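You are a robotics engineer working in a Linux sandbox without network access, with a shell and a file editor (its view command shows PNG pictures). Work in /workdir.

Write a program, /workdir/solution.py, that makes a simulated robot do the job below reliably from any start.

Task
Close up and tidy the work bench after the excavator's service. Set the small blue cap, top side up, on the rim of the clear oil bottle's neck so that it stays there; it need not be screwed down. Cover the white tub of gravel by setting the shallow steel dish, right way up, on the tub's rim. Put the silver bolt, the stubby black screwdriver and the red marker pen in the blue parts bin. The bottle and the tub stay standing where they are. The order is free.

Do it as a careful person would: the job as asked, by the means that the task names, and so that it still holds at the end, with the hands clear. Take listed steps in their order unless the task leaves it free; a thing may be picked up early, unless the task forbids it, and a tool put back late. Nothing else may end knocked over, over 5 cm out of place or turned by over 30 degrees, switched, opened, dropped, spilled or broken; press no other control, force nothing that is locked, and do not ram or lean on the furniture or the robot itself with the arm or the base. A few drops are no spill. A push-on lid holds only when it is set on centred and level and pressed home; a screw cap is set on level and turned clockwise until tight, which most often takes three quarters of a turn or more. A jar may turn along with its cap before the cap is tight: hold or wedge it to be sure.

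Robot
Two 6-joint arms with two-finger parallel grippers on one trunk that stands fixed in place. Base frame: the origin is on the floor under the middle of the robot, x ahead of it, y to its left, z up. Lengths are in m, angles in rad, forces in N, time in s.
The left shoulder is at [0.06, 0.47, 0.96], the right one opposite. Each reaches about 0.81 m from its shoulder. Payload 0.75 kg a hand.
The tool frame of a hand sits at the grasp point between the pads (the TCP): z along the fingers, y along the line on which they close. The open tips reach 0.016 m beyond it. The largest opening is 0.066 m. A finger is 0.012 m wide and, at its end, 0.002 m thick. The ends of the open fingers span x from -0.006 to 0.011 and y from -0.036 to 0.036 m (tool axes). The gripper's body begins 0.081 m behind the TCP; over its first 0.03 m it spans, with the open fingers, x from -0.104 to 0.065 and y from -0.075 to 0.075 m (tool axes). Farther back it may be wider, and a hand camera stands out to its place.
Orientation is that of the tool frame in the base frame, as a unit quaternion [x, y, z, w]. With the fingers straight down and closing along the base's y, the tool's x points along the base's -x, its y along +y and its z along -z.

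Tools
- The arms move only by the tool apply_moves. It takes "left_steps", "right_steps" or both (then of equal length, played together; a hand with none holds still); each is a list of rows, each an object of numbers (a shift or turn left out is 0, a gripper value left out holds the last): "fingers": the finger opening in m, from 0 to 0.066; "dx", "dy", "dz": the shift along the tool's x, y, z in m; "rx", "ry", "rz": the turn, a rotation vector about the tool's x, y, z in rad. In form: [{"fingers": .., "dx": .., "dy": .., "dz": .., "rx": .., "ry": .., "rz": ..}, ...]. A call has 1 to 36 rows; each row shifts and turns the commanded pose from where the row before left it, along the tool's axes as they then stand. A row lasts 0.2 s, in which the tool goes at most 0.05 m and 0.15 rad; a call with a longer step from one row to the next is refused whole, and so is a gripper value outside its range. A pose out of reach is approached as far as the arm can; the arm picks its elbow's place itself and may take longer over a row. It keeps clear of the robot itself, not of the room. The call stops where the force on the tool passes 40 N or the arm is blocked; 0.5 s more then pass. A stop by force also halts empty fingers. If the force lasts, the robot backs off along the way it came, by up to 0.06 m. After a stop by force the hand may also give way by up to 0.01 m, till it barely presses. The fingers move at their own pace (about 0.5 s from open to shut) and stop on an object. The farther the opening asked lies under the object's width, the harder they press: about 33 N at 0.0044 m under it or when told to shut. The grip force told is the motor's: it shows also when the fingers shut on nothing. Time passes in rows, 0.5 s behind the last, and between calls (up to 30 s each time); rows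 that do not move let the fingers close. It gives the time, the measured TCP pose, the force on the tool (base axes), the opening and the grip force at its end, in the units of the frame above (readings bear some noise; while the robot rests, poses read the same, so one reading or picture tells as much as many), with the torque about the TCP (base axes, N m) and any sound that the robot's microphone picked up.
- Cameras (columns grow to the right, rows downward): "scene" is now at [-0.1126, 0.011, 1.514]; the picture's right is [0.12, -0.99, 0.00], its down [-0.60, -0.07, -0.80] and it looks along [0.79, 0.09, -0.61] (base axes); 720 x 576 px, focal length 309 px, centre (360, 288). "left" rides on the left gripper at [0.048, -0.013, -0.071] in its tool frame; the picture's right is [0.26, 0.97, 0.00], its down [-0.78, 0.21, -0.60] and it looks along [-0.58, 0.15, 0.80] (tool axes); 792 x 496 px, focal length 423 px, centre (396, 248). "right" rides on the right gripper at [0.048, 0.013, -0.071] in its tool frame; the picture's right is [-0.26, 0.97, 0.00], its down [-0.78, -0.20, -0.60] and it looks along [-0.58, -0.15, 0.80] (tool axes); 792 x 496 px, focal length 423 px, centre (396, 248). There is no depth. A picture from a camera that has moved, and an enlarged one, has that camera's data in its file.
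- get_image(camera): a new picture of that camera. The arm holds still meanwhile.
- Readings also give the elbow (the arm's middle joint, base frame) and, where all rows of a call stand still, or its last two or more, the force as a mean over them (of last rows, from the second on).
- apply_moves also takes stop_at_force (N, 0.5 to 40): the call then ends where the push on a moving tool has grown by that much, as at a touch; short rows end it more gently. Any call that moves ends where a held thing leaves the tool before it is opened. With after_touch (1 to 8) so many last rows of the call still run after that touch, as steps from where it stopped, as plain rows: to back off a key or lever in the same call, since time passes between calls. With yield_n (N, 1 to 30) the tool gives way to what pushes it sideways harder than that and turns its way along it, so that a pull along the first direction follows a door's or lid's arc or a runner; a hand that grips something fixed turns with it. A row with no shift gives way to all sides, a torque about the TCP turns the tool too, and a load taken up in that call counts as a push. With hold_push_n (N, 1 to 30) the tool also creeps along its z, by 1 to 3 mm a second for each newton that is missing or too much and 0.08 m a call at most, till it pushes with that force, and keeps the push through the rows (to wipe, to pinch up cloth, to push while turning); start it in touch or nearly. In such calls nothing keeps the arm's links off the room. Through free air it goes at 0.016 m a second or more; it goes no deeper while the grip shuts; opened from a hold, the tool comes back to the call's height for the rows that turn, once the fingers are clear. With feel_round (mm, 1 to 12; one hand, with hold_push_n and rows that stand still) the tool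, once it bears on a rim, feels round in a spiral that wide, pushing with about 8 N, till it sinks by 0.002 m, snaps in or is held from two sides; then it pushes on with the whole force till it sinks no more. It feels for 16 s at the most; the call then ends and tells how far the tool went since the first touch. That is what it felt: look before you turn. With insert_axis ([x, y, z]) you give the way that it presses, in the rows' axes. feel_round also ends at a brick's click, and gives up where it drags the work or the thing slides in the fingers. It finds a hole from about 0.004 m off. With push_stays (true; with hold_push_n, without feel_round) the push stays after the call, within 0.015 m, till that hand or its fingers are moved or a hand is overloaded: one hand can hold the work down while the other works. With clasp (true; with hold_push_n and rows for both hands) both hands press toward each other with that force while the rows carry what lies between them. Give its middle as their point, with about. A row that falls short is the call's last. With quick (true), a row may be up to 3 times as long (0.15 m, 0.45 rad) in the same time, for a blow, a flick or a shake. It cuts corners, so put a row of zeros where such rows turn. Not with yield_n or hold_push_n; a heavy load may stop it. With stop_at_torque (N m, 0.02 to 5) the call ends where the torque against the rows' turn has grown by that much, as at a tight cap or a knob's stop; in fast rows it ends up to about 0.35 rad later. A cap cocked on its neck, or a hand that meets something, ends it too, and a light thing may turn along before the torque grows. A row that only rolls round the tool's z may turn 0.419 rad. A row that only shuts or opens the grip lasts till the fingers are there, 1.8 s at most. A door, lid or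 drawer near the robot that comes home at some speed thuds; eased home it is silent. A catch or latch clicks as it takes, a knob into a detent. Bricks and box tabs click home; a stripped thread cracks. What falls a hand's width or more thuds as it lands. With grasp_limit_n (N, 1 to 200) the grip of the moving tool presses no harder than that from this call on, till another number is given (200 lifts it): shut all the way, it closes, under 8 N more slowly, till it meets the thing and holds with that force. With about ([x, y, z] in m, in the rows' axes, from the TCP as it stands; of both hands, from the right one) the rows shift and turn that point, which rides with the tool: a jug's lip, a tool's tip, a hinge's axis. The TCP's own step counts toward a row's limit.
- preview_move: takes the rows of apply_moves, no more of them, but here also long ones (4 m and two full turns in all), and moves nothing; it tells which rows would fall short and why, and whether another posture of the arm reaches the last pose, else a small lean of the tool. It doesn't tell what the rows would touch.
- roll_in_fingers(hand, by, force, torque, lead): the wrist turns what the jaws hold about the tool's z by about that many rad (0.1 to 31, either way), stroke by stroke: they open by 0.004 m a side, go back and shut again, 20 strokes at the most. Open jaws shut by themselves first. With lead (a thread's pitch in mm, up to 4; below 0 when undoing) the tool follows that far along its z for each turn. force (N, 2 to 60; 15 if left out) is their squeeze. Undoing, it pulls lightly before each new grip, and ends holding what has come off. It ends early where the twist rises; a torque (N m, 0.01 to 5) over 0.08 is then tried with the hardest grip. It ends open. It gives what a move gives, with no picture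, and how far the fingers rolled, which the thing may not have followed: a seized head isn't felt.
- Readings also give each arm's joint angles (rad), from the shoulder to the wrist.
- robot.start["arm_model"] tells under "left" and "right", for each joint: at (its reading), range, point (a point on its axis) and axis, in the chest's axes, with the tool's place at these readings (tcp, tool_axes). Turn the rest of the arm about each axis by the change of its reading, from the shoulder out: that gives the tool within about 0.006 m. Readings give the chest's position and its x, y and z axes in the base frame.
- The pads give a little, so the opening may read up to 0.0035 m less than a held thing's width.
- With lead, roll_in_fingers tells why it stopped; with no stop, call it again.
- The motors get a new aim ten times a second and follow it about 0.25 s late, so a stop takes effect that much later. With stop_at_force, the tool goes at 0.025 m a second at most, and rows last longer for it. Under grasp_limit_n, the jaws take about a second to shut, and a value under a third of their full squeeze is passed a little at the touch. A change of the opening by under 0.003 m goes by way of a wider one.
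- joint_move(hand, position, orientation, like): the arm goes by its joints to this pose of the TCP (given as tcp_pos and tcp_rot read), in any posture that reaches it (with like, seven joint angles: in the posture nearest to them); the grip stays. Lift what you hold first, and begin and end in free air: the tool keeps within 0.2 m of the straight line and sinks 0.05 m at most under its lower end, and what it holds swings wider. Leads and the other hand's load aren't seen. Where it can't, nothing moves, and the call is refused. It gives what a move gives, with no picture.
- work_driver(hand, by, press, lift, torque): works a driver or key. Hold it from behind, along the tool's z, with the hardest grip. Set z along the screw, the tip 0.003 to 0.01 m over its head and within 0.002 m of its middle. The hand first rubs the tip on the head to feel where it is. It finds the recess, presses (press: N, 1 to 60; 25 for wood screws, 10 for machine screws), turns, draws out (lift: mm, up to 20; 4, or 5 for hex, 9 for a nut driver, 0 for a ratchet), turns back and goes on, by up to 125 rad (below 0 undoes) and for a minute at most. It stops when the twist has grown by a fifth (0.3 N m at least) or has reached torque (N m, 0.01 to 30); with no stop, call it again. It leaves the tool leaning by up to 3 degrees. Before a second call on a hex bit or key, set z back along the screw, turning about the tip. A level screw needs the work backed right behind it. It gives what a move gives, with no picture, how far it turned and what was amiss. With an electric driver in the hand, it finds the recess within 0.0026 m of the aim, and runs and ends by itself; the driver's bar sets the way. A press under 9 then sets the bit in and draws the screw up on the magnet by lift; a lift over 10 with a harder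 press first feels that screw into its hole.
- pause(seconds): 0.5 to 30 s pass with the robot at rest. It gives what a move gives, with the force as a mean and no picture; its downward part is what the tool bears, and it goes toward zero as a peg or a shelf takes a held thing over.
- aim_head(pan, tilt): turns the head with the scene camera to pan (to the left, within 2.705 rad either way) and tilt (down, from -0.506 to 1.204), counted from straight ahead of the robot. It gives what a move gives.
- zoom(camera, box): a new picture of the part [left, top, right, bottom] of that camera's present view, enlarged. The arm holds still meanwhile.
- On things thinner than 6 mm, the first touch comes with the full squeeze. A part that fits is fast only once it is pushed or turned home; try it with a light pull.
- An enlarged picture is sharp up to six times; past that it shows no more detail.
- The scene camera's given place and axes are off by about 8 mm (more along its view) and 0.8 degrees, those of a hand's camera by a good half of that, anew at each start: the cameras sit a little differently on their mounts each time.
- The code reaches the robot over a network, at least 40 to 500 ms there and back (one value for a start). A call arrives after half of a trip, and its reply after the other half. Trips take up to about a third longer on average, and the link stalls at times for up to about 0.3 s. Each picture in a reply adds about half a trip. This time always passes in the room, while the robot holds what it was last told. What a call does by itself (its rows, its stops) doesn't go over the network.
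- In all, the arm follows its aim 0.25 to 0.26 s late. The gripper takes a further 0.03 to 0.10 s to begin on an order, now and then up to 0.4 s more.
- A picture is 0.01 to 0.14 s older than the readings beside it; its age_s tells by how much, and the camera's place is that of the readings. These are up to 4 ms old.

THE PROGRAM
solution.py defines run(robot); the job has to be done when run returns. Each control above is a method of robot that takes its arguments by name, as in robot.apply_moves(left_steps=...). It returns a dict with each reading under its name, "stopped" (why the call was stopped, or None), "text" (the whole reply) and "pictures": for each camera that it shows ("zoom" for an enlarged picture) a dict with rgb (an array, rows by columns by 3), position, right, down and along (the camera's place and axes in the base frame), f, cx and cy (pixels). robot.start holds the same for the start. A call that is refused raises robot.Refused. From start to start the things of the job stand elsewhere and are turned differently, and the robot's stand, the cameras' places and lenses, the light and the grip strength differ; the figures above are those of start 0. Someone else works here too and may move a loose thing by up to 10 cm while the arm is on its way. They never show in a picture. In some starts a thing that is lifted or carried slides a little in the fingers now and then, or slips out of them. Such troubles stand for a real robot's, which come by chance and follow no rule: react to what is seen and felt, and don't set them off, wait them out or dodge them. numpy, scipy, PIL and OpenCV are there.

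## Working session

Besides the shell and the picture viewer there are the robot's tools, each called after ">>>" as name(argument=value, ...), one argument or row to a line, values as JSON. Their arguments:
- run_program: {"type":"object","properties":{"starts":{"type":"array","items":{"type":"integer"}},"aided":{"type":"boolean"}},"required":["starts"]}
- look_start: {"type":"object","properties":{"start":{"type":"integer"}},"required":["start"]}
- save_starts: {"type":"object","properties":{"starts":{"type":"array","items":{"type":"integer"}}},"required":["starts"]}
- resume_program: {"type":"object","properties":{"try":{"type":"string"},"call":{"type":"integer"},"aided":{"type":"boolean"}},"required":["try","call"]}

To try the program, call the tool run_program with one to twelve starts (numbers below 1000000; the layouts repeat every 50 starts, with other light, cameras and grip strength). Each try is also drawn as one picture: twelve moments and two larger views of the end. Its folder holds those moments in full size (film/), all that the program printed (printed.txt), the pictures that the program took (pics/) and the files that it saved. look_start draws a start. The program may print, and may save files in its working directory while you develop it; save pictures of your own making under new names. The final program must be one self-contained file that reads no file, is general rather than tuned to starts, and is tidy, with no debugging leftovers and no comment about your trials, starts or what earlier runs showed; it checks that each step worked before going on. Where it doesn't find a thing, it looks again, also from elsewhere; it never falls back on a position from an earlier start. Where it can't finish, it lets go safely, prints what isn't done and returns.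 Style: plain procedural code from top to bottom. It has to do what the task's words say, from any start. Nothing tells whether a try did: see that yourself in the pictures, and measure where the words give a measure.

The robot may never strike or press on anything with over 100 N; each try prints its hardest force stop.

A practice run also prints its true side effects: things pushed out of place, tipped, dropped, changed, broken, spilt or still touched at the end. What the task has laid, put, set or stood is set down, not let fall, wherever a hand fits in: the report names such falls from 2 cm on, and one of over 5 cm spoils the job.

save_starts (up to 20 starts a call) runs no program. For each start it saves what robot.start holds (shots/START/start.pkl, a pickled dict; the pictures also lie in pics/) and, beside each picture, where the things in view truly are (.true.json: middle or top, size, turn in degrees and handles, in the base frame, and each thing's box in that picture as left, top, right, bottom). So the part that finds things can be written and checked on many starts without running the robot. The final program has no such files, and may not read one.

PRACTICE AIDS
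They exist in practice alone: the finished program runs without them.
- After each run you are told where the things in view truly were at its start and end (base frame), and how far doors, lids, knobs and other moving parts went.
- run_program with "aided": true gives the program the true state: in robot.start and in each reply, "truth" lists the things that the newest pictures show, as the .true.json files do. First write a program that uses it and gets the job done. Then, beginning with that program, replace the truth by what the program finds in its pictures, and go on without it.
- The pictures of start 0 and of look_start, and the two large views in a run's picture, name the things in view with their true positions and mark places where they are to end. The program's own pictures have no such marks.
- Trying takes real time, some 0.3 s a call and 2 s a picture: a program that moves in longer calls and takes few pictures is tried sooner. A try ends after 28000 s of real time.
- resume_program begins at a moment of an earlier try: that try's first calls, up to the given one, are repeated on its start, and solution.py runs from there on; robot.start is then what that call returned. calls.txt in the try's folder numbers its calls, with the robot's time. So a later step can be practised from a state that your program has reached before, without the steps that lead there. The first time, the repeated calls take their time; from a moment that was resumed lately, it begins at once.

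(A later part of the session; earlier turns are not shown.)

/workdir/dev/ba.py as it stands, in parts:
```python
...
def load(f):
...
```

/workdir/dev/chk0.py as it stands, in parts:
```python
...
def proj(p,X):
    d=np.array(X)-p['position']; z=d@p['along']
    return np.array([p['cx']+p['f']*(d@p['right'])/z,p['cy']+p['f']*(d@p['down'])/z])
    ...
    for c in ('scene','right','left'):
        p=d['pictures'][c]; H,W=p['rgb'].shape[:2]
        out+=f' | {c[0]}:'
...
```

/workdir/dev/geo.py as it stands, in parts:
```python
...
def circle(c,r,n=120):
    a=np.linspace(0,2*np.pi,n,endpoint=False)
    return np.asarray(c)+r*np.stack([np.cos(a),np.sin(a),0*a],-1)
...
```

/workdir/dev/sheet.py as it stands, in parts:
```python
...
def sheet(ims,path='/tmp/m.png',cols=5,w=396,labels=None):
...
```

```bash
cd /workdir/dev; cat ba.py errmodel.py anchor.py anchor2.py tips0.py sheet.py; cat ../shots/0/pics/*scene.true.json | head -c 3000; ls ../shots/0 ../shots/0/pics ../runs/008_start3
```

```text
import pickle,sys,time,glob
sys.path.insert(0,'/workdir/dev')
from geo import *
from kin import *
np.set_printoptions(linewidth=200,suppress=True,precision=1)
def load(f):
    log=pickle.load(open(f,'rb')); mt=pickle.load(open(f.replace('log.pkl','match.pkl'),'rb'))
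    sc=cam([l[1] for l in log if l[0]=='tile'][1]); obs=[]
    for i,(x,m,uvs) in mt.items():
        if len(m)<50: continue
        h=log[i][0].split(':')[0]; rd=log[i][2]; v=cam(log[i][1]); v['rgb']=None
        k=np.random.default_rng(0).permutation(len(m))[:120]
        obs.append(dict(h=h,v=v,x=x,uv=m[k,:2],uvs=uvs[k],q=qread(h,rd),lag=qread(h,rd)-rd['cmd'],tcp=np.array(rd[h+'_tcp_pos']),R=Rot.from_quat(rd[h+'_tcp_rot']).as_matrix(),i=i))
    sc['rgb']=None
    return sc,obs
def res1(sv,v,o):
    P=on_plane(sv,o['uvs'],TABLE)
    e=(on_plane(v,o['uv'],TABLE)-P)[:,:2]
    return (e/(0.0004+0.002*np.linalg.norm(P-v['pos'],axis=1,keepdims=True))).ravel()
def about(o,x):
    dR=Rot.from_rotvec(x[3:]).as_matrix(); v=o['v']
    return dict(v,pos=o['tcp']+x[:3]+dR@(v['pos']-o['tcp']),R=dR@v['R'])
if __name__=='__main__':
  out={}
  for f in sorted(glob.glob('runs/00[78]_*/log.pkl')):
    sc,obs=load(f)
    def res(x):
        sv=moved(sc,x[:6]); r=[x[:3]/0.008,x[3:6]/0.014]
        for k,o in enumerate(obs):
            y=x[6+6*k:12+6*k]; r+=[res1(sv,about(o,y),o),y[:3]/0.02,y[3:]/0.15]
        return np.concatenate(r)
    x0=np.zeros(6+6*len(obs))
    for k,o in enumerate(obs):
        dR=Rot.from_rotvec(o['x'][3:]); x0[6+6*k:12+6*k]=np.r_[o['v']['pos']+o['x'][:3]+dR.apply(o['tcp']-o['v']['pos'])-o['tcp'],o['x'][3:]]
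    s=least_squares(res,x0,loss='cauchy',x_scale=0.01,max_nfev=30); x=s.x
    print(f,'scene',x[:3]*1000,np.degrees(x[3:6]),'med res',np.median(np.abs(s.fun)))
    for k,o in enumerate(obs):
        y=x[6+6*k:12+6*k]; o['y']=y
        J=s.jac[:,6+6*k:12+6*k]; o['info']=J.T@J
        if f[-10:-8] in ('13','t9'): print('  ',o['h'][0],np.round(o['q'],1),'d',y[:3]*1000,'dtool',y[:3]@o['R']*1000,'rot',np.degrees(y[3:]),'tool',np.degrees(y[3:]@o['R']))
    out[f]=(x[:6],sc,obs)
  pickle.dump(out,open('dev/ba.pkl','wb'))
import pickle,sys
sys.path.insert(0,'/workdir/dev')
from ba import *
np.set_printoptions(precision=1)
B=pickle.load(open('dev/ba2.pkl','rb'))
def grav(q):
    a1,a2=q[1],q[1]+q[2]; p,R=fk('left',np.r_[0,q[1:]]); w=R[0,2]
    return np.array([0,np.sin(a1)+0.75*np.sin(a2)+0.2*w,0.75*np.sin(a2)+0.2*w,0,w,0])
def pred(x,o):
    q=o['q']; p0,R0=fk(o['h'],q)
    p,R=fk(o['h'],q+x[:6]+x[18:24]*grav(q)+x[24:30]*np.tanh((o['lag']-np.array([0,.018,.006,0,.003,0]))/np.array([.002,.01,.005,.002,.003,.002])))
    p=p+x[6:9]+R@x[9:12]; R=Rot.from_rotvec(x[15:18]).as_matrix()@R@Rot.from_rotvec(x[12:15]).as_matrix()
    return np.r_[p-p0,Rot.from_matrix(R@R0.T).as_rotvec()]
base=np.r_[[.02]*6,[.01]*3,[.006]*3,[.02]*3,[.01]*3,[.02]*6,[.005]*6]
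def sel(*off):
    s=base.copy()
    for a,b in off: s[a:b]=1e-7
    return s
for name,sig in (('all',sel()),('no backlash',sel((24,30))),('no flex',sel((18,24))),('no flex,backlash',sel((18,30))),('joints+tool+shift',sel((15,30))),('joints+tool',sel((6,9),(15,30))),('joints+tool+flex',sel((6,9),(15,18),(24,30))),('no joints',sel((0,6),(18,30)))):
    E=[];X=[]
    for f,(xs,sc,obs) in B.items():
        for h in ('left','right'):
            O=[o for o in obs if o['h']==h]
            for o in O:
                o['L']=np.linalg.cholesky(np.linalg.inv(np.linalg.inv(o['info'])+np.diag([.0005]*3+[.002]*3)**2)).T
                o['J']=np.stack([(pred(e*1e-4,o))/1e-4 for e in np.eye(30)],1) if 'J' not in o else o['J']
            def solve(O): return np.linalg.lstsq(np.vstack([o['L']@o['J'] for o in O]+[np.diag(1/sig)]),np.r_[np.concatenate([o['L']@o['y'] for o in O]),np.zeros(30)],rcond=None)[0]
            X.append(solve(O))
            for o in O:
                if len(O)>5 and len(o['uv'])>=100: E.append(o['y']-o['J']@solve([a for a in O if a is not o]))
    E=np.array(E); print('%-20s'%name,'LOO rms mm',np.sqrt((E[:,:3]**2).mean(0))*1000,'med',np.median(np.abs(E[:,:3]),0)*1000,'deg x10',np.degrees(np.sqrt((E[:,3:]**2).mean(0)))*10)
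    if name in('all','joints+tool+flex'): X=np.array(X)*1000; print('   mean',X.mean(0)); print('   std',X.std(0))
import pickle,sys,time,glob
sys.path.insert(0,'/workdir/dev')
from geo import *
from ba import *
from sheet import sheet
np.set_printoptions(linewidth=200,suppress=True,precision=1)
A=np.linspace(0,2*np.pi,120,endpoint=False)
def oval(x,z):
    r=x[2]+x[3]*np.cos(2*A)+x[4]*np.sin(2*A)
    return np.stack([x[0]+r*np.cos(A),x[1]+r*np.sin(A),np.full_like(A,z)],-1)
def hough(v,c,r,z,S=0.03):
    res=r/30
    g=np.arange(-r-S,r+S,res); X,Y=np.meshgrid(c[0]+g,c[1]+g,indexing='ij')
    o=sample(v['rgb'],project(v,np.stack([X,Y,0*X+z],-1))).astype('f4')
    o=cv2.GaussianBlur(o,(0,0),0.7)
    gx=cv2.Sobel(o,-1,0,1); gy=cv2.Sobel(o,-1,1,0)
    a=(gx*gx-gy*gy).sum(-1); b=(2*gx*gy).sum(-1); n=np.hypot(a,b)+3*40**2
    k=np.arange(-33,34); I,J=np.meshgrid(k,k,indexing='ij'); w=np.exp(-(np.hypot(I,J)-30)**2/2); w/=w.sum(); t=np.arctan2(J,I)
    s=cv2.filter2D(a/n,-1,w*np.cos(2*t))+cv2.filter2D(b/n,-1,w*np.sin(2*t))
    i,j=np.unravel_index(s.argmax(),s.shape); return np.array([X[i,j],Y[i,j]]),s.max()
def fit(v,x,z,feat,sign,reaches,sig):
    x0=x.copy()
    for reach in reaches:
        P=oval(x,z); uv=project(v,P); t=np.roll(uv,-1,0)-np.roll(uv,1,0); n=np.stack([t[:,1],-t[:,0]],-1); n/=np.linalg.norm(n,axis=1,keepdims=True)
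        n*=np.sign(((uv-uv.mean(0))*n).sum())
        s=np.arange(-reach,reach+.01,0.25); pr=sample(feat,uv[:,None]+s[None,:,None]*n[:,None])
        g=ndi.gaussian_filter1d(pr,2.5,axis=1,order=1,mode='nearest'); g=np.abs(g) if sign==0 else g*sign
        k=g.argmax(1); tgt=uv+s[k,None]*n; w=np.minimum(g.max(1)/np.percentile(g.max(1),60),1).clip(0)
        r=least_squares(lambda x:np.r_[w*((project(v,oval(x,z))-tgt)*n).sum(1)/0.4,(x-x0)/sig],x,loss='cauchy',x_scale=0.001); x=r.x
    return x,np.mean(np.abs(r.fun[:120])<1.5)
if __name__=='__main__':
  B=pickle.load(open('dev/ba.pkl','rb')); ims=[]; out={}
  for f in B:
    xs,sc,obs=B[f]; log=pickle.load(open(f,'rb')); T=log[0][3]
    tiles=[moved(cam(l[1]),xs) for l in log if l[0]=='tile']; pts=[]; s=f[5:-8]
    for n,r,z,sg in (('lid',0.0165,0.916,0),('tub of model gravel',0.057,0.985,-1),('steel parts dish',0.074,0.942,0),('bottle of hydraulic oil',0.018,1.07,-1)):
        c=np.array(T[n]['centre']); c[2]=z
        v=min(tiles,key=lambda t:np.abs(project(t,c)-[360,288]).max())
        c2,sc_=hough(v,c,r,z)
        rgb=v['rgb'].astype('f4'); feat=rgb[...,2]-rgb[...,0] if n[0]=='b' else rgb.mean(-1)
        x,q=fit(v,np.r_[c2,r,0,0],z,feat,sg,(4,2,2),np.array([1,1,1,.01,.01]) if r>0.03 else np.array([1,1,1,1e-5,1e-5]))
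        s+=f'\n  {n[:4]} {sc_:.2f} {q:.2f} d {(x[:2]-c[:2])*1000} r {x[2]*1000:.2f} oval {np.hypot(x[3],x[4])*1000:.2f} at {(np.degrees(np.arctan2(x[4],x[3])/2)-T[n]["yaw"]+90)%180-90:.0f}'
        im=v['rgb'].copy(); draw(im,v,oval(x,z)); u=project(v,c).astype(int); R_=int(r*v['f']/0.6)+8
        ims.append(cv2.getRectSubPix(im,(2*R_,2*R_),tuple(map(float,project(v,np.r_[x[:2],z])))))
    print(s)
  sheet(ims,cols=8,w=240)
import pickle,sys,time,glob
sys.path.insert(0,'/workdir/dev')
from anchor import *
B=pickle.load(open('dev/ba.pkl','rb')); D={}
OB=(('lid',0.0163,0.916,0),('tub of model gravel',0.057,0.985,-1),('steel parts dish',0.073,0.942,0),('bottle of hydraulic oil',0.0168,1.07,-1))
for f in B:
    xs,sc,obs=B[f]; log=pickle.load(open(f,'rb')); T=log[0][3]
    tiles=[moved(cam(l[1]),xs) for l in log if l[0]=='tile']; d=[]
    for k,(n,r,z,sg) in enumerate(OB):
        c=np.array(T[n]['centre']); c[2]=z
        v=min(tiles,key=lambda t:np.abs(project(t,c)-[360,288]).max())
        c2,sc_=hough(v,c,r,z,0.015)
        rgb=v['rgb'].astype('f4'); feat=rgb[...,2]-rgb[...,0] if n[0]=='b' else rgb.mean(-1)
        x,q=fit(v,np.r_[c2,r,0,0],z,feat,sg,(4,2,2),np.array([1,1,1,1e-6,1e-6]))
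        if sc_>0.3 and np.linalg.norm(x[:2]-c[:2])<0.02: d.append((k,c,project(tiles[1],oval(x,z)[::10])))
    D[f]=(moved(sc,xs),d)
F=list(D)
def res(x,rep=False):
    r=[]
    for i,f in enumerate(F):
        sv,d=D[f]; y=x[5+4*i:9+4*i]; v=moved(sv,np.r_[y[:3],0,0,y[3]])
        for k,c,uv in d:
            P=on_plane(v,uv,x[4] if k==3 else c[2])[:,:2]; m=P.mean(0); rad=np.linalg.norm(P-m,axis=1).mean()
            r+=[*((m-c[:2])/0.0004),(rad-x[k])/0.0001]
    return np.array(r)
s=least_squares(res,np.r_[.0165,.058,.074,.017,1.07,np.zeros(4*len(F))],loss='soft_l1',x_scale=0.001)
np.set_printoptions(precision=2)
print(s.x[:5]*1000,s.fun.reshape(-1,3).std(0)*[.4,.4,.1])
out={}
for i,f in enumerate(F):
    y=s.x[5+4*i:9+4*i]; sv=moved(D[f][0],np.r_[y[:3],0,0,y[3]]); sc=B[f][1]
    xs=np.r_[sv['pos']-sc['pos'],Rot.from_matrix(sv['R']@sc['R'].T).as_rotvec()]
    print(f[5:-8],xs[:3]*1000,np.degrees(xs[3:]))
    obs=B[f][2]
    for o in obs:
        r=least_squares(lambda y:np.r_[res1(sv,about(o,y),o),y[:3]/0.03,y[3:]/0.2],o['y'],loss='cauchy',x_scale=0.01)
        o['y']=r.x; o['info']=r.jac.T@r.jac
    out[f]=(xs,sc,obs)
pickle.dump(out,open('dev/ba2.pkl','wb'))
import pickle,sys
sys.path.insert(0,'/workdir/dev')
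from geo import *
from sheet import sheet
log=pickle.load(open('runs/007_start5/log.pkl','rb')); ims=[]
for h in ('left','right'):
    L=[l for l in log if l[0].startswith(h) and 'gap' not in l[0]]
    m=np.max([l[1]['rgb'].mean(-1) for l in L[:4]],0); m=np.repeat((255*(m/255)**0.6).astype('u1')[...,None],3,-1)
    v=cam(L[0][1]); rd=L[0][2]; R=Rot.from_quat(rd[h+'_tcp_rot']).as_matrix(); p=np.array(rd[h+'_tcp_pos'])
    print(h,(v['pos']-p)@R,(R.T@v['R']).T.round(4))
    for s in (1,-1):
        draw(m,v,p+np.array([[-.029,s*.036,-.05],[-.003,s*.033,.016],[.008,s*.033,.016],[.033,s*.036,-.05]])@R.T,closed=False)
    ims.append(m)
sheet(ims,cols=2,w=792)
for h in ('left','right'):
    P=[];Q=[]
    for l in log:
        if l[0].startswith(h):
            v=cam(l[1]); rd=l[2]; R=Rot.from_quat(rd[h+'_tcp_rot']).as_matrix(); p=np.array(rd[h+'_tcp_pos']); P.append((v['pos']-p)@R); Q.append(Rot.from_matrix(R.T@v['R']).as_rotvec())
    print(np.mean(P,0),np.std(P,0),np.mean(Q,0),np.std(Q,0))
import cv2,numpy as np
def sheet(ims,path='/tmp/m.png',cols=5,w=396,labels=None):
    h=max(int(round(i.shape[0]*w/i.shape[1])) for i in ims)
    out=np.zeros((h*((len(ims)+cols-1)//cols),w*cols,3),'u1')
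    for k,i in enumerate(ims):
        if i.ndim==2: i=np.repeat(i[...,None],3,-1)
        a=cv2.resize(i,(w,int(round(i.shape[0]*w/i.shape[1]))),interpolation=cv2.INTER_AREA).copy()
        if labels: cv2.putText(a,str(labels[k]),(3,14),0,0.5,(255,255,0),1,cv2.LINE_AA)
        out[(k//cols)*h:(k//cols)*h+a.shape[0],(k%cols)*w:(k%cols+1)*w]=a
    cv2.imwrite(path,out[...,::-1])
{"time_s": 0.0, "things": [{"name": "lid", "centre": [0.54, -0.4, 0.908], "size": [0.034, 0.034, 0.016], "yaw": -90.0, "tilt": 0, "foot_top_z": [0.9, 0.916], "box": [528, 321, 542, 333]}, {"name": "bottle of hydraulic oil", "centre": [0.448, -0.296, 0.994], "size": [0.068, 0.068, 0.188], "yaw": 173.0, "tilt": 0, "foot_top_z": [0.9, 1.088], "box": [489, 290, 535, 361]}, {"name": "steel parts dish", "centre": [0.652, 0.054, 0.921], "size": [0.15, 0.146, 0.042], "yaw": -89.0, "tilt": 0, "foot_top_z": [0.9, 0.942], "box": [349, 268, 398, 302]}, {"name": "tub of model gravel", "centre": [0.409, -0.094, 0.943], "size": [0.116, 0.113, 0.085], "yaw": -33.0, "tilt": 0, "foot_top_z": [0.9, 0.985], "box": [404, 316, 454, 372]}, {"name": "marker pen", "centre": [0.444, 0.399, 0.909], "size": [0.135, 0.02, 0.018], "yaw": 176.0, "tilt": 0, "foot_top_z": [0.9, 0.918], "box": [226, 309, 252, 348]}, {"name": "parts bin", "centre": [0.457, 0.252, 0.962], "size": [0.15, 0.235, 0.125], "yaw": 91.0, "tilt": 0, "foot_top_z": [0.9, 1.025], "handles": [[0.571, 0.254, 0.965]], "box": [243, 268, 328, 366]}, {"name": "stubby screwdriver", "centre": [0.472, 0.115, 0.916], "size": [0.095, 0.036, 0.033], "yaw": -47.0, "tilt": 0, "foot_top_z": [0.9, 0.933], "handles": [[0.454, 0.134, 0.916]], "box": [329, 322, 360, 339]}, {"name": "bolt", "centre": [0.413, 0.034, 0.909], "size": [0.058, 0.02, 0.017], "yaw": 6.0, "tilt": 0, "foot_top_z":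 [0.9, 0.917], "box": [370, 340, 378, 359]}, {"name": "kitchen scale tare button", "centre": [0.634, 0.455, 0.919], "handles": [[0.634, 0.455, 0.921]], "moves": "slides", "axis": [0.0, 0.0, -1.0], "now": -0.0, "shut_open": [0.0, 0.002]}]}../runs/008_start3:
calls.txt
film.png
log.pkl
match.pkl
printed.txt
solution.py

../shots/0:
pics
start.pkl

../shots/0/pics:
000_left.json
000_left.png
000_left.true.json
000_right.json
000_right.png
000_right.true.json
000_scene.json
000_scene.png
000_scene.true.json
```

View /workdir/start0/pics/000_scene.png

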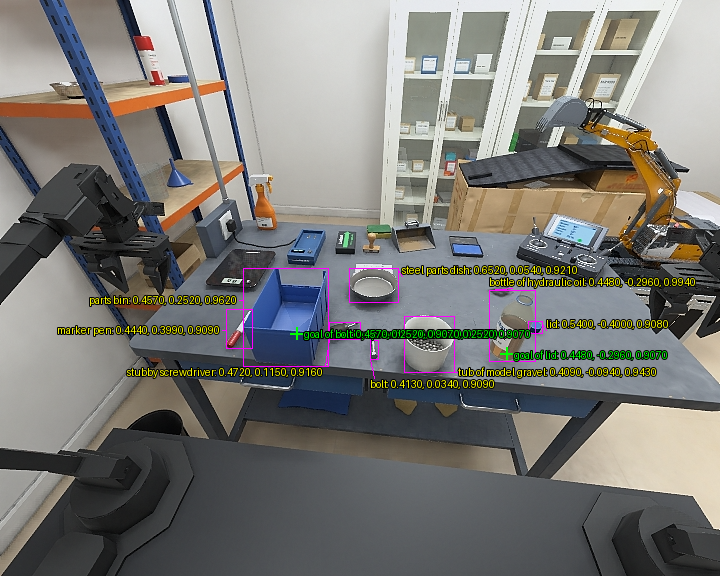

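```bash
cd /workdir; cat > dev/layouts.py <<'E'
import json,glob,sys,numpy as np,cv2
sys.path.insert(0,'/workdir/dev')
from sheet import sheet
def truth(n):
    T={}
    for f in sorted(glob.glob(f'/workdir/shots/{n}/pics/*.true.json')):
        for t in json.load(open(f))['things']: T[t['name']]=t
    return T
if __name__=='__main__':
  ims=[]
  for n in range(40):
    T=truth(n); im=np.full((170,390,3),70,'u1'); S=280
    def P(p): return (int((0.68-p[1])*S),int((0.85-p[0])*S))
    for k,t in T.items():
        c=np.array(t['centre'])
        col={'lid':(0,200,255),'bottle of hydraulic oil':(230,200,90),'steel parts dish':(170,170,170),'tub of model gravel':(255,255,255),'marker pen':(255,0,0),'parts bin':(40,80,255),'stubby screwdriver':(0,0,0),'bolt':(0,255,0)}.get(k)
        if col is None: continue
        if abs(t['size'][0]-t['size'][1])<0.005: cv2.circle(im,P(c),int(t['size'][0]/2*S),col,-1)
        else:
            a=np.radians(t['yaw']); u=np.array([np.cos(a),np.sin(a)]); v=np.array([-u[1],u[0]])
            cv2.fillPoly(im,[np.array([P(c[:2]+i*u*t['size'][0]/2+j*v*t['size'][1]/2) for i,j in((1,1),(1,-1),(-1,-1),(-1,1))])],col)
            if k=='parts bin': cv2.circle(im,P(c[:2]-v*0.1),5,(255,255,255),-1)
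    im[-1]=0; im[:,-1]=0
    ims.append(im)
  sheet(ims,cols=5,w=390,labels=list(range(40)))
E
python dev/layouts.py
```

```text
(no output)
```

View /tmp/m.png

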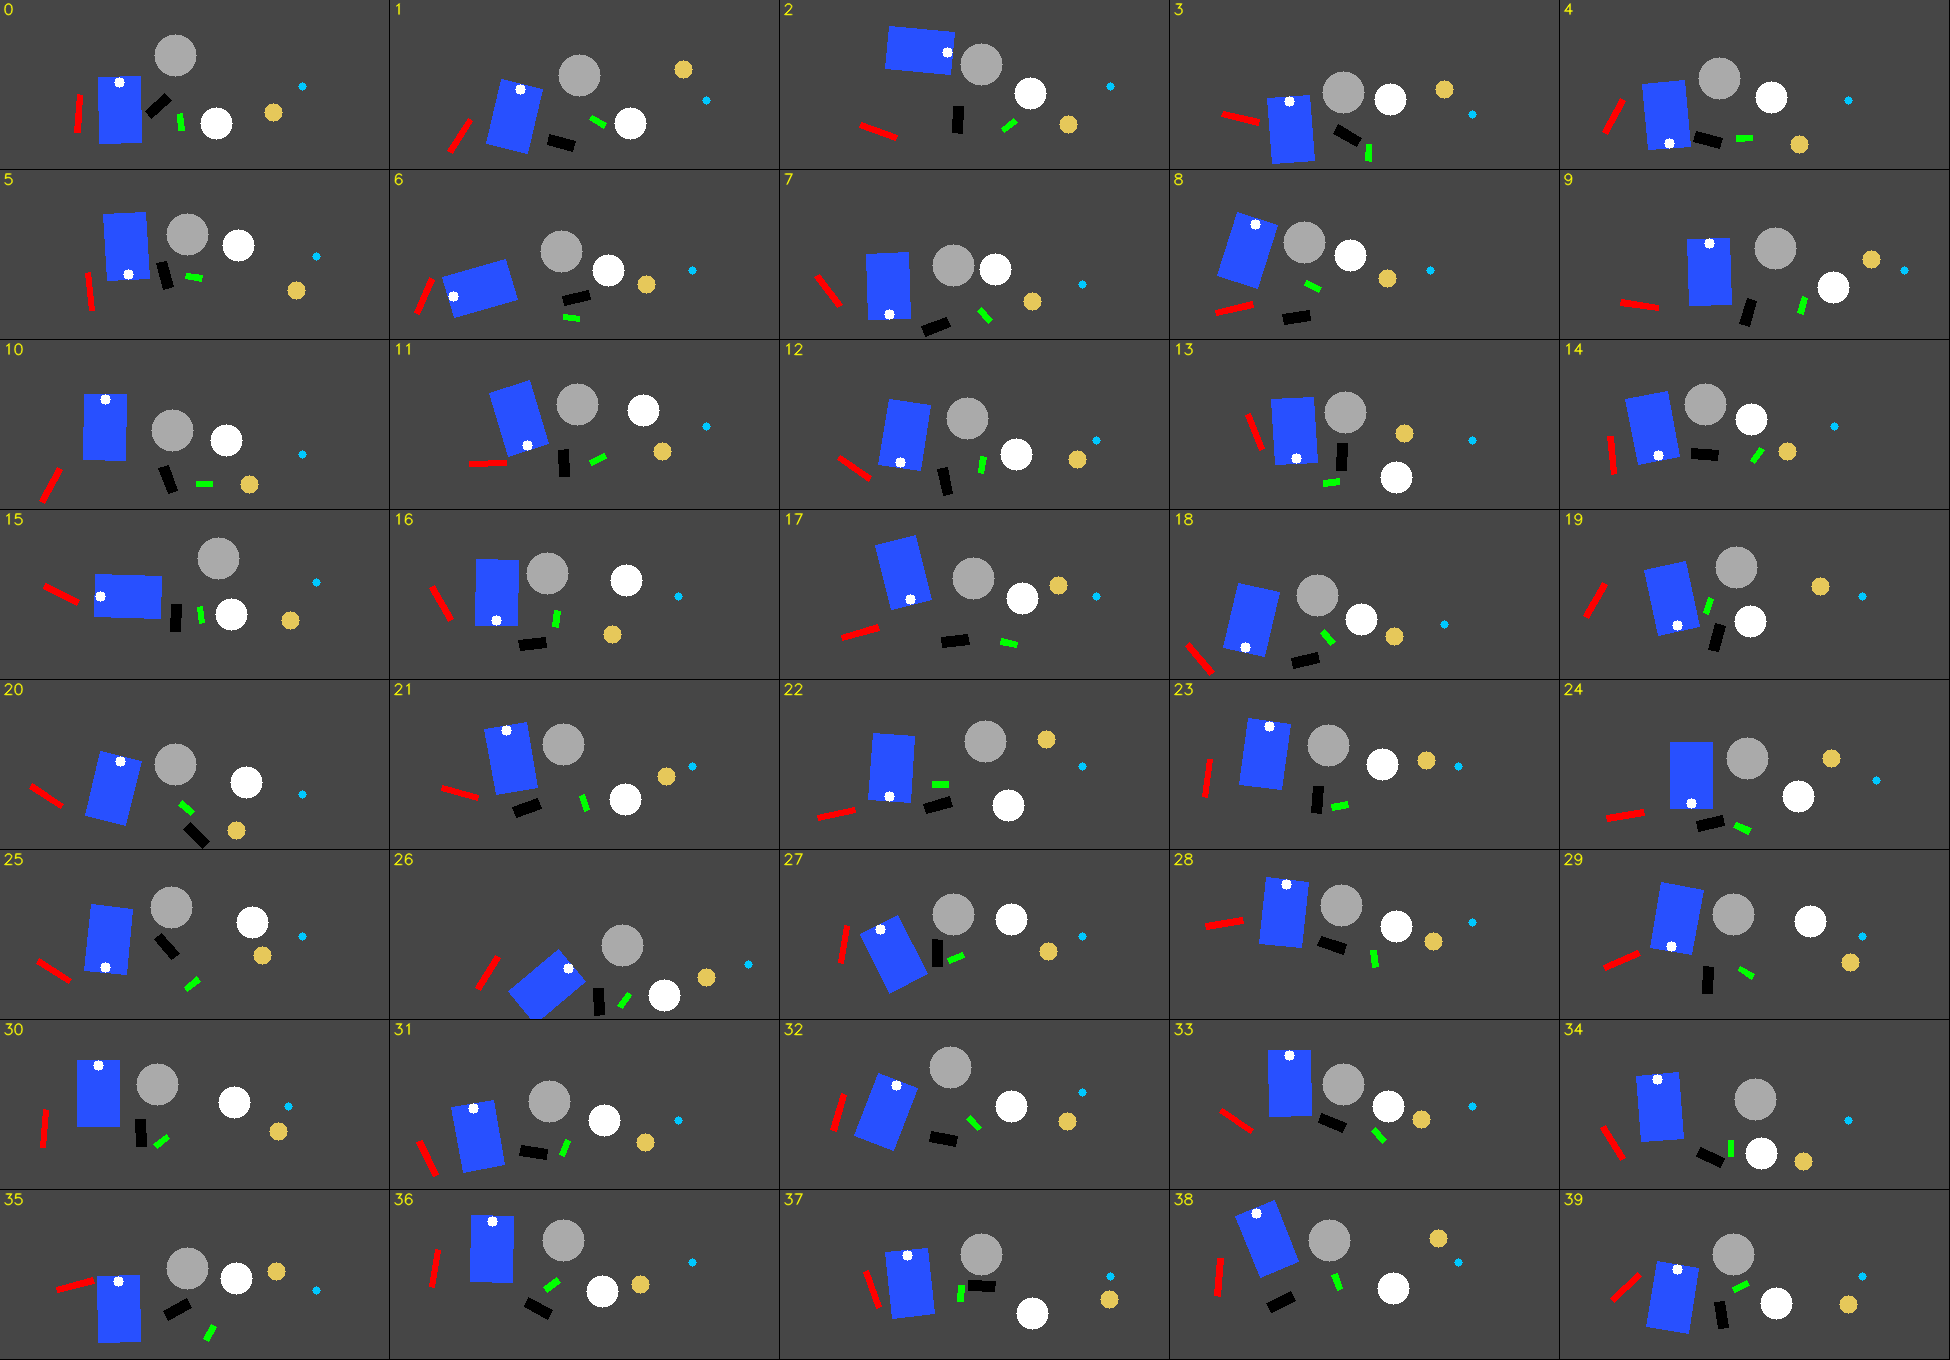

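```bash
mkdir -p /workdir/dev/parts; cd /workdir/dev/parts
cat > 00_head.py <<'E'
"""Close up and tidy the work bench: cap on the bottle, dish on the tub, small things in the bin.

Poses are 4 x 4 matrices in the base frame; most helpers also take whole arrays of them.
"""
from itertools import product
from types import SimpleNamespace

import cv2
import numpy as np
from scipy import ndimage
from scipy.optimize import least_squares
from scipy.spatial.transform import Rotation

X, Y, Z = 0, 1, 2
HANDS = ("left", "right")
BENCH = 0.9


class Setback(Exception):
    """A step did not go as planned; the text says how."""


E
cat > 10_geometry.py <<'E'
# ---------------------------------------------------------------- geometry

def shift(x=0.0, y=0.0, z=0.0):
    offset = np.stack(np.broadcast_arrays(x, y, z), -1)
    pose = np.tile(np.eye(4), offset.shape[:-1] + (1, 1))
    pose[..., :3, 3] = offset
    return pose


def spin(axis, angle):
    i, j = (axis + 1) % 3, (axis + 2) % 3
    pose = np.tile(np.eye(4), np.shape(angle) + (1, 1))
    pose[..., i, i] = pose[..., j, j] = np.cos(angle)
    pose[..., j, i] = np.sin(angle)
    pose[..., i, j] = -np.sin(angle)
    return pose


def make_pose(position, rotation):
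    pose = shift(*np.moveaxis(np.asarray(position, float), -1, 0))
    pose[..., :3, :3] = rotation.as_matrix()
    return pose


def nudge(step):
    """The pose that shifts by step[:3] and turns by the rotation vector step[3:]."""
    step = np.asarray(step, float)
    return make_pose(step[..., :3], Rotation.from_rotvec(step[..., 3:]))


def step_between(start, end):
    """The inverse of nudge: what leads from one pose to the other, in the first one's axes."""
    change = np.linalg.inv(start) @ end
    return np.r_[change[:3, 3], Rotation.from_matrix(change[:3, :3]).as_rotvec()]


def carried(pose, points):
    return points @ np.swapaxes(pose[..., :3, :3], -1, -2) + pose[..., None, :3, 3]


def length(vectors):
    return np.sqrt(np.sum(np.square(vectors), -1))


def lattice(*axes):
    return np.stack(np.meshgrid(*axes, indexing="ij"), -1)


def project(view, points):
    local = (points - view.pose[:3, 3]) @ view.pose[:3, :3]
    return view.centre + view.f * local[..., :2] / np.maximum(local[..., 2:], 1e-4)


def sight(view, pixels):
    """The directions of pixels in the camera's own axes."""
    slope = (pixels - view.centre) / view.f
    return np.concatenate([slope, np.ones_like(slope[..., :1])], -1)


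def meet_level(camera, directions, height):
    """Where lines of sight from a camera pose meet the level plane at this height."""
    origin = camera[..., None, :3, 3]
    along = carried(camera, directions) - origin
    return origin + along * (height - origin[..., 2:]) / np.minimum(along[..., 2:], -1e-3)


def sample(image, pixels):
    pixels = np.clip(pixels, -9, 9999).astype(np.float32)
    return cv2.remap(image, pixels[..., 0], pixels[..., 1], cv2.INTER_LINEAR)


def in_frame(view, pixels, margin=2):
    size = np.array(view.rgb.shape[1::-1])
    return np.all((pixels > margin) & (pixels < size - 1 - margin), -1)


E
cat > 20_arm.py <<'E'
# ---------------------------------------------------------------- the arms

SHOULDER = {"left": (0.06, 0.47, 0.96), "right": (0.06, -0.47, 0.96)}
UPPER_ARM, FOREARM, WRIST_TO_TCP = 0.30585, 0.300, 0.1997
JOINT_LOW = np.array([-1.6, -1.2, 0.0, -2.0, 0.3, -2.92])
JOINT_HIGH = np.array([1.6, 1.36, 2.6, 2.0, 2.1, 2.92])
DOWN = spin(Y, np.pi)
FULL_GAP = 0.066
# Friction leaves a joint this far from its command after it has turned backward or forward.
JOINT_LAG = np.array([[2.5, 35, 13, 2.5, 5, 2.5], [-2.5, 3, -2, -2.5, 0, -2.5]]) / 1000


def arm_frames(hand, joints):
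    """The poses of the elbow, the wrist and the tool."""
    waist, shoulder, elbow, twist, bend, roll = np.moveaxis(joints, -1, 0)
    upper = shift(*SHOULDER[hand]) @ spin(Z, waist) @ spin(Y, shoulder) @ shift(z=UPPER_ARM)
    fore = upper @ spin(Y, elbow) @ shift(z=FOREARM)
    return upper, fore, fore @ spin(Z, twist) @ spin(Y, bend) @ spin(Z, roll) @ shift(z=WRIST_TO_TCP)


def wrist_offset(hand, tool):
    return tool[..., :3, 3] - WRIST_TO_TCP * tool[..., :3, Z] - SHOULDER[hand]


def arm_joints(hand, tool):
    """The joint angles, elbow up, that bring the tool to this pose or as near as they can."""
    wrist = wrist_offset(hand, tool)
    cosine = (length(wrist) ** 2 - UPPER_ARM ** 2 - FOREARM ** 2) / (2 * UPPER_ARM * FOREARM)
    elbow = np.arccos(np.clip(cosine, -1, 1))
    shoulder = (np.arctan2(length(wrist[..., :2]), wrist[..., Z])
                - np.arctan2(FOREARM * np.sin(elbow), UPPER_ARM + FOREARM * np.cos(elbow)))
    waist = np.arctan2(wrist[..., Y], wrist[..., X])
    rest = spin(Y, -shoulder - elbow) @ spin(Z, -waist) @ tool
    return np.stack([waist, shoulder, elbow, np.arctan2(rest[..., 1, 2], rest[..., 0, 2]),
                     np.arccos(np.clip(rest[..., 2, 2], -1, 1)),
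                     np.arctan2(rest[..., 2, 1], -rest[..., 2, 0])], -1)


def true_tool(arm, joints):
    """Where the tool really is at these joint readings, by the arm's calibrated errors."""
    return shift(*arm.error[6:9]) @ arm_frames(arm.hand, joints + arm.error[:6])[2]


def joints_for(arm, tool):
    """The joint readings at which the tool really is at this pose."""
    return arm_joints(arm.hand, shift(*-arm.error[6:9]) @ tool) - arm.error[:6]


def tool_now(arm):
    return true_tool(arm, arm.joints)


def read_tool(reply, hand):
    return make_pose(reply[hand + "_tcp_pos"], Rotation.from_quat(reply[hand + "_tcp_rot"]))


def new_arm(hand, start):
    tool = read_tool(start, hand)
    joints = arm_joints(hand, tool)
    return SimpleNamespace(hand=hand, joints=joints, command=joints, lag=JOINT_LAG.copy(),
                           gap=start[hand + "_finger_gap"], error=np.zeros(15), sightings=[],
                           mount=np.linalg.inv(tool) @ new_view(start["pictures"][hand]).pose,
                           load=None, load_pose=None)


def play(world, arm, rows):
    """Send rows to one arm and take in the readings."""
    reply = world.robot.apply_moves(**{arm.hand + "_steps": rows})
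    arm.joints = arm_joints(arm.hand, read_tool(reply, arm.hand))
    arm.gap = reply[arm.hand + "_finger_gap"]
    if reply["stopped"]:
        arm.command = arm.joints
        raise Setback(f"the {arm.hand} arm was stopped: {reply['stopped']}")


def follow(world, arm, path, speed=0.12, trust=1.0):
    """Move through these joint readings, leading each joint by its lag in its way of turning."""
    commands, heading, last = [arm.command], np.zeros(6), arm.joints
    for joints in path:
        heading = np.where(np.abs(joints - last) > 3e-4, np.sign(joints - last), heading)
        lead = arm.joints - arm.command
        lead = lead + trust * np.where(heading > 0, np.minimum(arm.lag[1] - lead, 0),
                                       np.maximum(arm.lag[0] - lead, 0) * (heading < 0))
        commands.append(joints - lead)
        last = joints
    commands = np.array(commands)
    travel = np.r_[0, np.cumsum(np.abs(np.diff(commands, axis=0)) @ [.6, .6, .45, .25, .3, .2] + 1e-9)]
    count = int(travel[-1] / (0.3 * speed)) + 1
    eased = travel[-1] * np.interp(np.arange(count + 3), [0, 2, count, count + 2],
                                   [0, min(1, count / 2), max(count - 1, count / 2), count]) / count
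    commands = np.stack([np.interp(eased, travel, column) for column in commands.T], -1)
    tools = arm_frames(arm.hand, commands)[2]
    rows = [dict(zip(("dx", "dy", "dz", "rx", "ry", "rz"), step_between(a, b).tolist()))
            for a, b in zip(tools, tools[1:])]
    before = arm.joints
    for first in range(0, len(rows), 36):
        play(world, arm, rows[first:first + 36])
    arm.command = commands[-1]
    for joint in np.flatnonzero((heading != 0) & (np.abs(arm.joints - before) > 0.004)):
        side = int(heading[joint] > 0)
        usual = JOINT_LAG[side, joint]
        arm.lag[side, joint] = np.clip(arm.joints[joint] - arm.command[joint], usual - 0.015, usual + 0.015)


def straight(arm, start, end):
    """The joint readings along a straight line between two tool poses."""
    step = step_between(start, end)
    count = int(max(length(step[:3]) / 0.006, length(step[3:]) / 0.04)) + 1
    return joints_for(arm, start @ nudge(np.linspace(0, 1, count + 1)[1:, None] * step))


def settle(world, arm, tool, within=0.0008):
    """Bring the tool to a pose close by, and correct it until the readings agree."""
    for attempt in range(5):
        miss = step_between(tool_now(arm), tool)
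        if length(miss[:3]) < within and length(miss[3:]) < 0.02:
            return
        follow(world, arm, straight(arm, tool_now(arm), tool), 0.04, 0.9 if attempt else 1.0)


def set_fingers(world, arm, gap):
    play(world, arm, [{"fingers": float(gap)}])


E
cat > 30_calib.py <<'E'
# ---------------------------------------------------------------- cameras and calibration
# The given places of the cameras and the arms' readings are off by up to centimetres. The cloudy
# pattern of the bench top is matched between the scene camera and the hand cameras, and those
# errors are solved for.

MAP_STEP = 0.0015
MAP_GRID = lattice(np.arange(0.15, 0.95, MAP_STEP), np.arange(-0.85, 0.85, MAP_STEP), BENCH)[:, :, 0]
PATCH = 12
MATCHES_KEPT = 48
SCENE_SPREAD = np.repeat([0.008, 0.014], 3)
# An arm's errors: six joint offsets, the shift of its base, the shift and turn of its camera.
ARM_SPREAD = np.r_[0.012, 0.006, 0.006, np.repeat([0.03, 0.006, 0.004, 0.007], 3)]


def new_view(picture):
    axes = np.array([picture["right"], picture["down"], picture["along"]], float).T
    return SimpleNamespace(rgb=picture["rgb"], f=picture["f"], arm=None,
                           centre=np.array([picture["cx"], picture["cy"]]) - 0.5,
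                           pose=make_pose(picture["position"], Rotation.from_matrix(axes)))


def scene_camera(world):
    return world.scene_given @ nudge(world.scene_error)


def hand_camera(arm, joints):
    return true_tool(arm, joints) @ arm.mount @ nudge(arm.error[9:])


def bench_pattern(view, grid):
    """The fine pattern of the bare bench top at the grid's points, and where the view shows it."""
    pixels = project(view, grid)
    distance = length(grid - view.pose[:3, 3])
    bare = in_frame(view, pixels) & (distance < 3.5 * (view.pose[2, 3] - BENCH))
    if bare.sum() < 500:
        return np.zeros(bare.shape, np.float32), np.zeros(bare.shape, np.float32)
    blur = max(0.4 * view.f * MAP_STEP / np.median(distance[bare]), 0.3)
    colour = np.log(sample(cv2.GaussianBlur(view.rgb.astype(np.float32), (0, 0), blur), pixels) + 5)
    light = colour.mean(-1)
    slope = np.hypot(*np.gradient(cv2.GaussianBlur(light, (0, 0), 1.0)))
    bare &= (light > np.log(50)) & (light < np.log(250)) & (slope < 0.02)
    bare &= np.abs(colour[..., 2] - colour[..., 0] - 0.1) < 0.35
    bare = cv2.erode(bare.astype(np.float32), np.ones((5, 5)))

    def local_mean(values, size):
        return cv2.GaussianBlur(values * bare, (0, 0), size) / (cv2.GaussianBlur(bare, (0, 0), size) + 1e-6)

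    pattern = (local_mean(light, 0.8) - local_mean(light, 3)) * bare
    return pattern / (np.sqrt(local_mean(pattern ** 2, 5)) + 1e-3), bare


def peak_offset(before, peak, after):
    return 0.5 * (before - after) / np.minimum(before - 2 * peak + after, -1e-9)


def match_bench(world, view, reach):
    """Lines of sight of a hand view, each with the point of the bench map that it shows."""
    directions = carried(np.linalg.inv(world.scene_given), MAP_GRID)
    grid = meet_level(scene_camera(world), directions, BENCH)
    pattern, bare = bench_pattern(view, grid)
    bench_map = np.pad(world.bench_map, reach)
    stride = PATCH if bare.sum() > 20000 else PATCH // 2
    cover = cv2.blur(bare, (2 * PATCH, 2 * PATCH))[PATCH:-PATCH:stride, PATCH:-PATCH:stride]
    cells, found = [], []
    for i, j in np.argwhere(cover > 0.65) * stride:
        patch = pattern[i:i + 2 * PATCH, j:j + 2 * PATCH]
        area = bench_map[i:i + 2 * (PATCH + reach), j:j + 2 * (PATCH + reach)]
        score = cv2.matchTemplate(area, patch, cv2.TM_CCORR) / (np.sum(patch ** 2) + 1e-6)
        a, b = np.unravel_index(score.argmax(), score.shape)
        if score[a, b] > 0.3 and 0 < min(a, b) and max(a, b) < 2 * reach:
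            cells.append((i + PATCH, j + PATCH))
            found.append((i + PATCH - reach + a + peak_offset(*score[a - 1:a + 2, b]),
                          j + PATCH - reach + b + peak_offset(*score[a, b - 1:b + 2])))
    if len(cells) < 16:
        return None
    cells, found = np.array(cells), np.array(found)
    agree = cv2.findHomography(cells.astype(float), found, cv2.RANSAC, 1.5, maxIters=5000)[1]
    agree = np.flatnonzero(agree)
    if len(agree) < max(16, (0.5 if reach < PATCH else 0.12) * len(cells)):
        return None
    kept = agree[np.linspace(0, len(agree) - 1, MATCHES_KEPT).astype(int)]
    return SimpleNamespace(joints=view.joints, weight=np.sqrt(min(len(agree), 150) / 150),
                           directions=sight(view, project(view, grid[tuple(cells[kept].T)])),
                           points=MAP_GRID[0, 0, :2] + found[kept] * MAP_STEP)


def calibrate(world, arms, with_scene):
    """Fit the errors of these arms, and maybe of the scene camera, to all bench matches so far."""
    data = [{key: np.array([vars(seen)[key] for seen in arm.sightings])
             for key in ("joints", "directions", "points", "weight")} for arm in arms]
    spread = np.concatenate([ARM_SPREAD] * len(arms) + [SCENE_SPREAD] * with_scene)

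    def misfit(scaled):
        errors = scaled * spread
        if with_scene:
            world.scene_error = errors[-6:]
        parts = [scaled]
        for index, (arm, seen) in enumerate(zip(arms, data)):
            arm.error = errors[15 * index:15 * index + 15]
            points = meet_level(hand_camera(arm, seen["joints"]), seen["directions"], BENCH)
            mapped = meet_level(world.scene_given, carried(np.linalg.inv(scene_camera(world)), points), BENCH)
            miss = (mapped[..., :2] - seen["points"]) / 0.001
            miss = miss / (1 + length(miss)[..., None] ** 2) ** 0.3
            parts.append((miss * seen["weight"][:, None, None]).ravel())
        return np.concatenate(parts)

    start = np.concatenate([arm.error for arm in arms] + [world.scene_error] * with_scene)
    misfit(least_squares(misfit, start / spread, method="lm", max_nfev=60 * len(spread)).x)


def hand_view(world, arm):
    """A picture from the hand, with the camera's true pose; its bench pattern refines the arm."""
    view = new_view(world.robot.get_image(camera=arm.hand)["pictures"][arm.hand])
    view.arm, view.gap = arm, arm.gap
    view.joints = arm.joints = arm_joints(arm.hand, view.pose @ np.linalg.inv(arm.mount))
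    known = len(arm.sightings)
    for reach in (8,) if known >= 5 else (45, 5):
        view.pose = hand_camera(arm, view.joints)
        seen = match_bench(world, view, reach)
        if seen is None:
            break
        arm.sightings[known:] = [seen]
        calibrate(world, [arm], False)
    view.pose = hand_camera(arm, view.joints)
    return view


def scene_view(world, box):
    view = new_view(world.robot.zoom(camera="scene", box=[float(side) for side in box])["pictures"]["zoom"])
    if world.scene_given is None:
        world.scene_given = view.pose
    view.pose = scene_camera(world)
    return view


def bench_view(world):
    """The whole bench from the scene camera, put together from six enlarged pictures."""
    rows, columns = world.robot.start["pictures"]["scene"]["rgb"].shape[:2]
    width, height = columns / 3, rows / 3
    tiles = [[scene_view(world, (i * width, (j + 0.5) * height, (i + 1) * width, (j + 1.5) * height))
              for i in range(3)] for j in range(2)]
    view = tiles[0][0]
    view.rgb = np.vstack([np.hstack([tile.rgb for tile in row]) for row in tiles])
    return view


E
cd /workdir; python - <<'E'
import pickle,numpy as np,sys,glob
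src=''.join(open(f).read() for f in sorted(glob.glob('dev/parts/[0-3]*.py')))
exec(src)
np.set_printoptions(precision=3,suppress=True,linewidth=200)
for n in range(40):
    s=pickle.load(open(f'shots/{n}/start.pkl','rb'))
    for h in HANDS:
        a=new_arm(h,s)
        if abs(abs(s[h+'_tcp_pos'][1])-0.47)>0.02 or n<2 or abs(s[h+'_tcp_pos'][0]-0.3)>0.02: print(n,h,s[h+'_tcp_pos'],a.joints,np.array(s[h+'_joint angles']),a.mount[:3,3])
E
```

```text
0 left [0.3003, 0.47, 1.1578] [-0.002 -0.14   1.39   0.002  1.9   -0.001] [ 0.002 -0.335  0.     1.587 -0.002  1.901  0.002] [ 0.048 -0.013 -0.071]
0 right [0.3004, -0.4703, 1.1583] [-0.001 -0.139  1.388 -0.     1.901 -0.001] [-0.002 -0.337  0.     1.585  0.     1.901 -0.003] [ 0.048  0.014 -0.07 ]
1 left [0.3005, 0.47, 1.1584] [-0.002 -0.14   1.388  0.002  1.9   -0.003] [ 0.002 -0.337  0.     1.585 -0.002  1.901  0.002] [ 0.048 -0.013 -0.071]
1 right [0.3003, -0.4708, 1.1582] [-0.002 -0.14   1.388 -0.002  1.901 -0.002] [-0.002 -0.337  0.     1.585 -0.002  1.901 -0.003] [ 0.048  0.012 -0.07 ]
4 left [0.2472, 0.1522, 1.2118] [-1.037  0.421  0.538 -0.003  2.191 -1.037] [1.038 0.225 0.    0.735 0.002 2.19  1.037] [ 0.048 -0.012 -0.071]
8 left [0.3003, 0.2922, 1.213] [-0.637  0.134  0.915  0.     2.103 -0.637] [ 0.637 -0.063  0.     1.112  0.     2.101  0.637] [ 0.048 -0.012 -0.071]
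9 right [0.2775, -0.2203, 1.2127] [0.854 0.254 0.769 0.001 2.127 0.854] [0.853 0.058 0.    0.963 0.    2.129 0.852] [ 0.048  0.014 -0.07 ]
14 left [0.2895, 0.2047, 1.2128] [-0.857  0.337  0.656 -0.001  2.157 -0.856] [0.857 0.141 0.    0.852 0.003 2.157 0.857] [ 0.049 -0.012 -0.072]
15 right [0.2968, -0.1948, 1.2131] [ 0.861  0.395  0.572 -0.001  2.182  0.858] [0.86  0.197 0.    0.77  0.    2.182 0.859] [ 0.048  0.013 -0.071]
16 left [0.3006, 0.1886, 1.211] [-0.864  0.427  0.532  0.001  2.193 -0.861] [0.864 0.23  0.    0.73  0.    2.19  0.862] [ 0.047 -0.013 -0.07 ]
17 right [0.2482, -0.1506, 1.2112] [1.038 0.427 0.531 0.    2.191 1.038] [1.038 0.232 0.    0.726 0.    2.19  1.037] [ 0.049  0.013 -0.071]
18 left [0.3038, 0.2885, 1.2133] [-0.641  0.152  0.893  0.001  2.105 -0.64 ] [ 0.641 -0.045  0.     1.089  0.     2.105  0.639] [ 0.048 -0.013 -0.071]
19 left [0.2487, 0.1503, 1.2108] [-1.037  0.429  0.531 -0.     2.19  -1.038] [1.037 0.234 0.    0.724 0.    2.192 1.037] [ 0.048 -0.013 -0.071]
23 left [0.2963, 0.1949, 1.2128] [-0.861  0.395  0.573  0.001  2.184 -0.861] [ 0.862  0.199  0.     0.768 -0.002  2.185  0.86 ] [ 0.048 -0.013 -0.071]
26 right [0.3037, -0.2883, 1.2129] [ 0.641  0.151  0.895 -0.001  2.104  0.643] [ 0.642 -0.045  0.     1.091 -0.002  2.103  0.641] [ 0.048  0.014 -0.07 ]
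31 left [0.293, 0.2003, 1.2125] [-0.857  0.363  0.62  -0.003  2.168 -0.859] [0.859 0.169 0.    0.815 0.    2.169 0.859] [ 0.048 -0.014 -0.071]
34 left [0.297, 0.1938, 1.2119] [-0.861  0.399  0.57  -0.001  2.184 -0.86 ] [0.862 0.202 0.    0.766 0.    2.185 0.859] [ 0.049 -0.013 -0.071]
38 left [0.3, 0.1888, 1.2116] [-0.864  0.425  0.533 -0.001  2.192 -0.862] [0.864 0.227 0.    0.731 0.002 2.19  0.862] [ 0.048 -0.013 -0.071]
```

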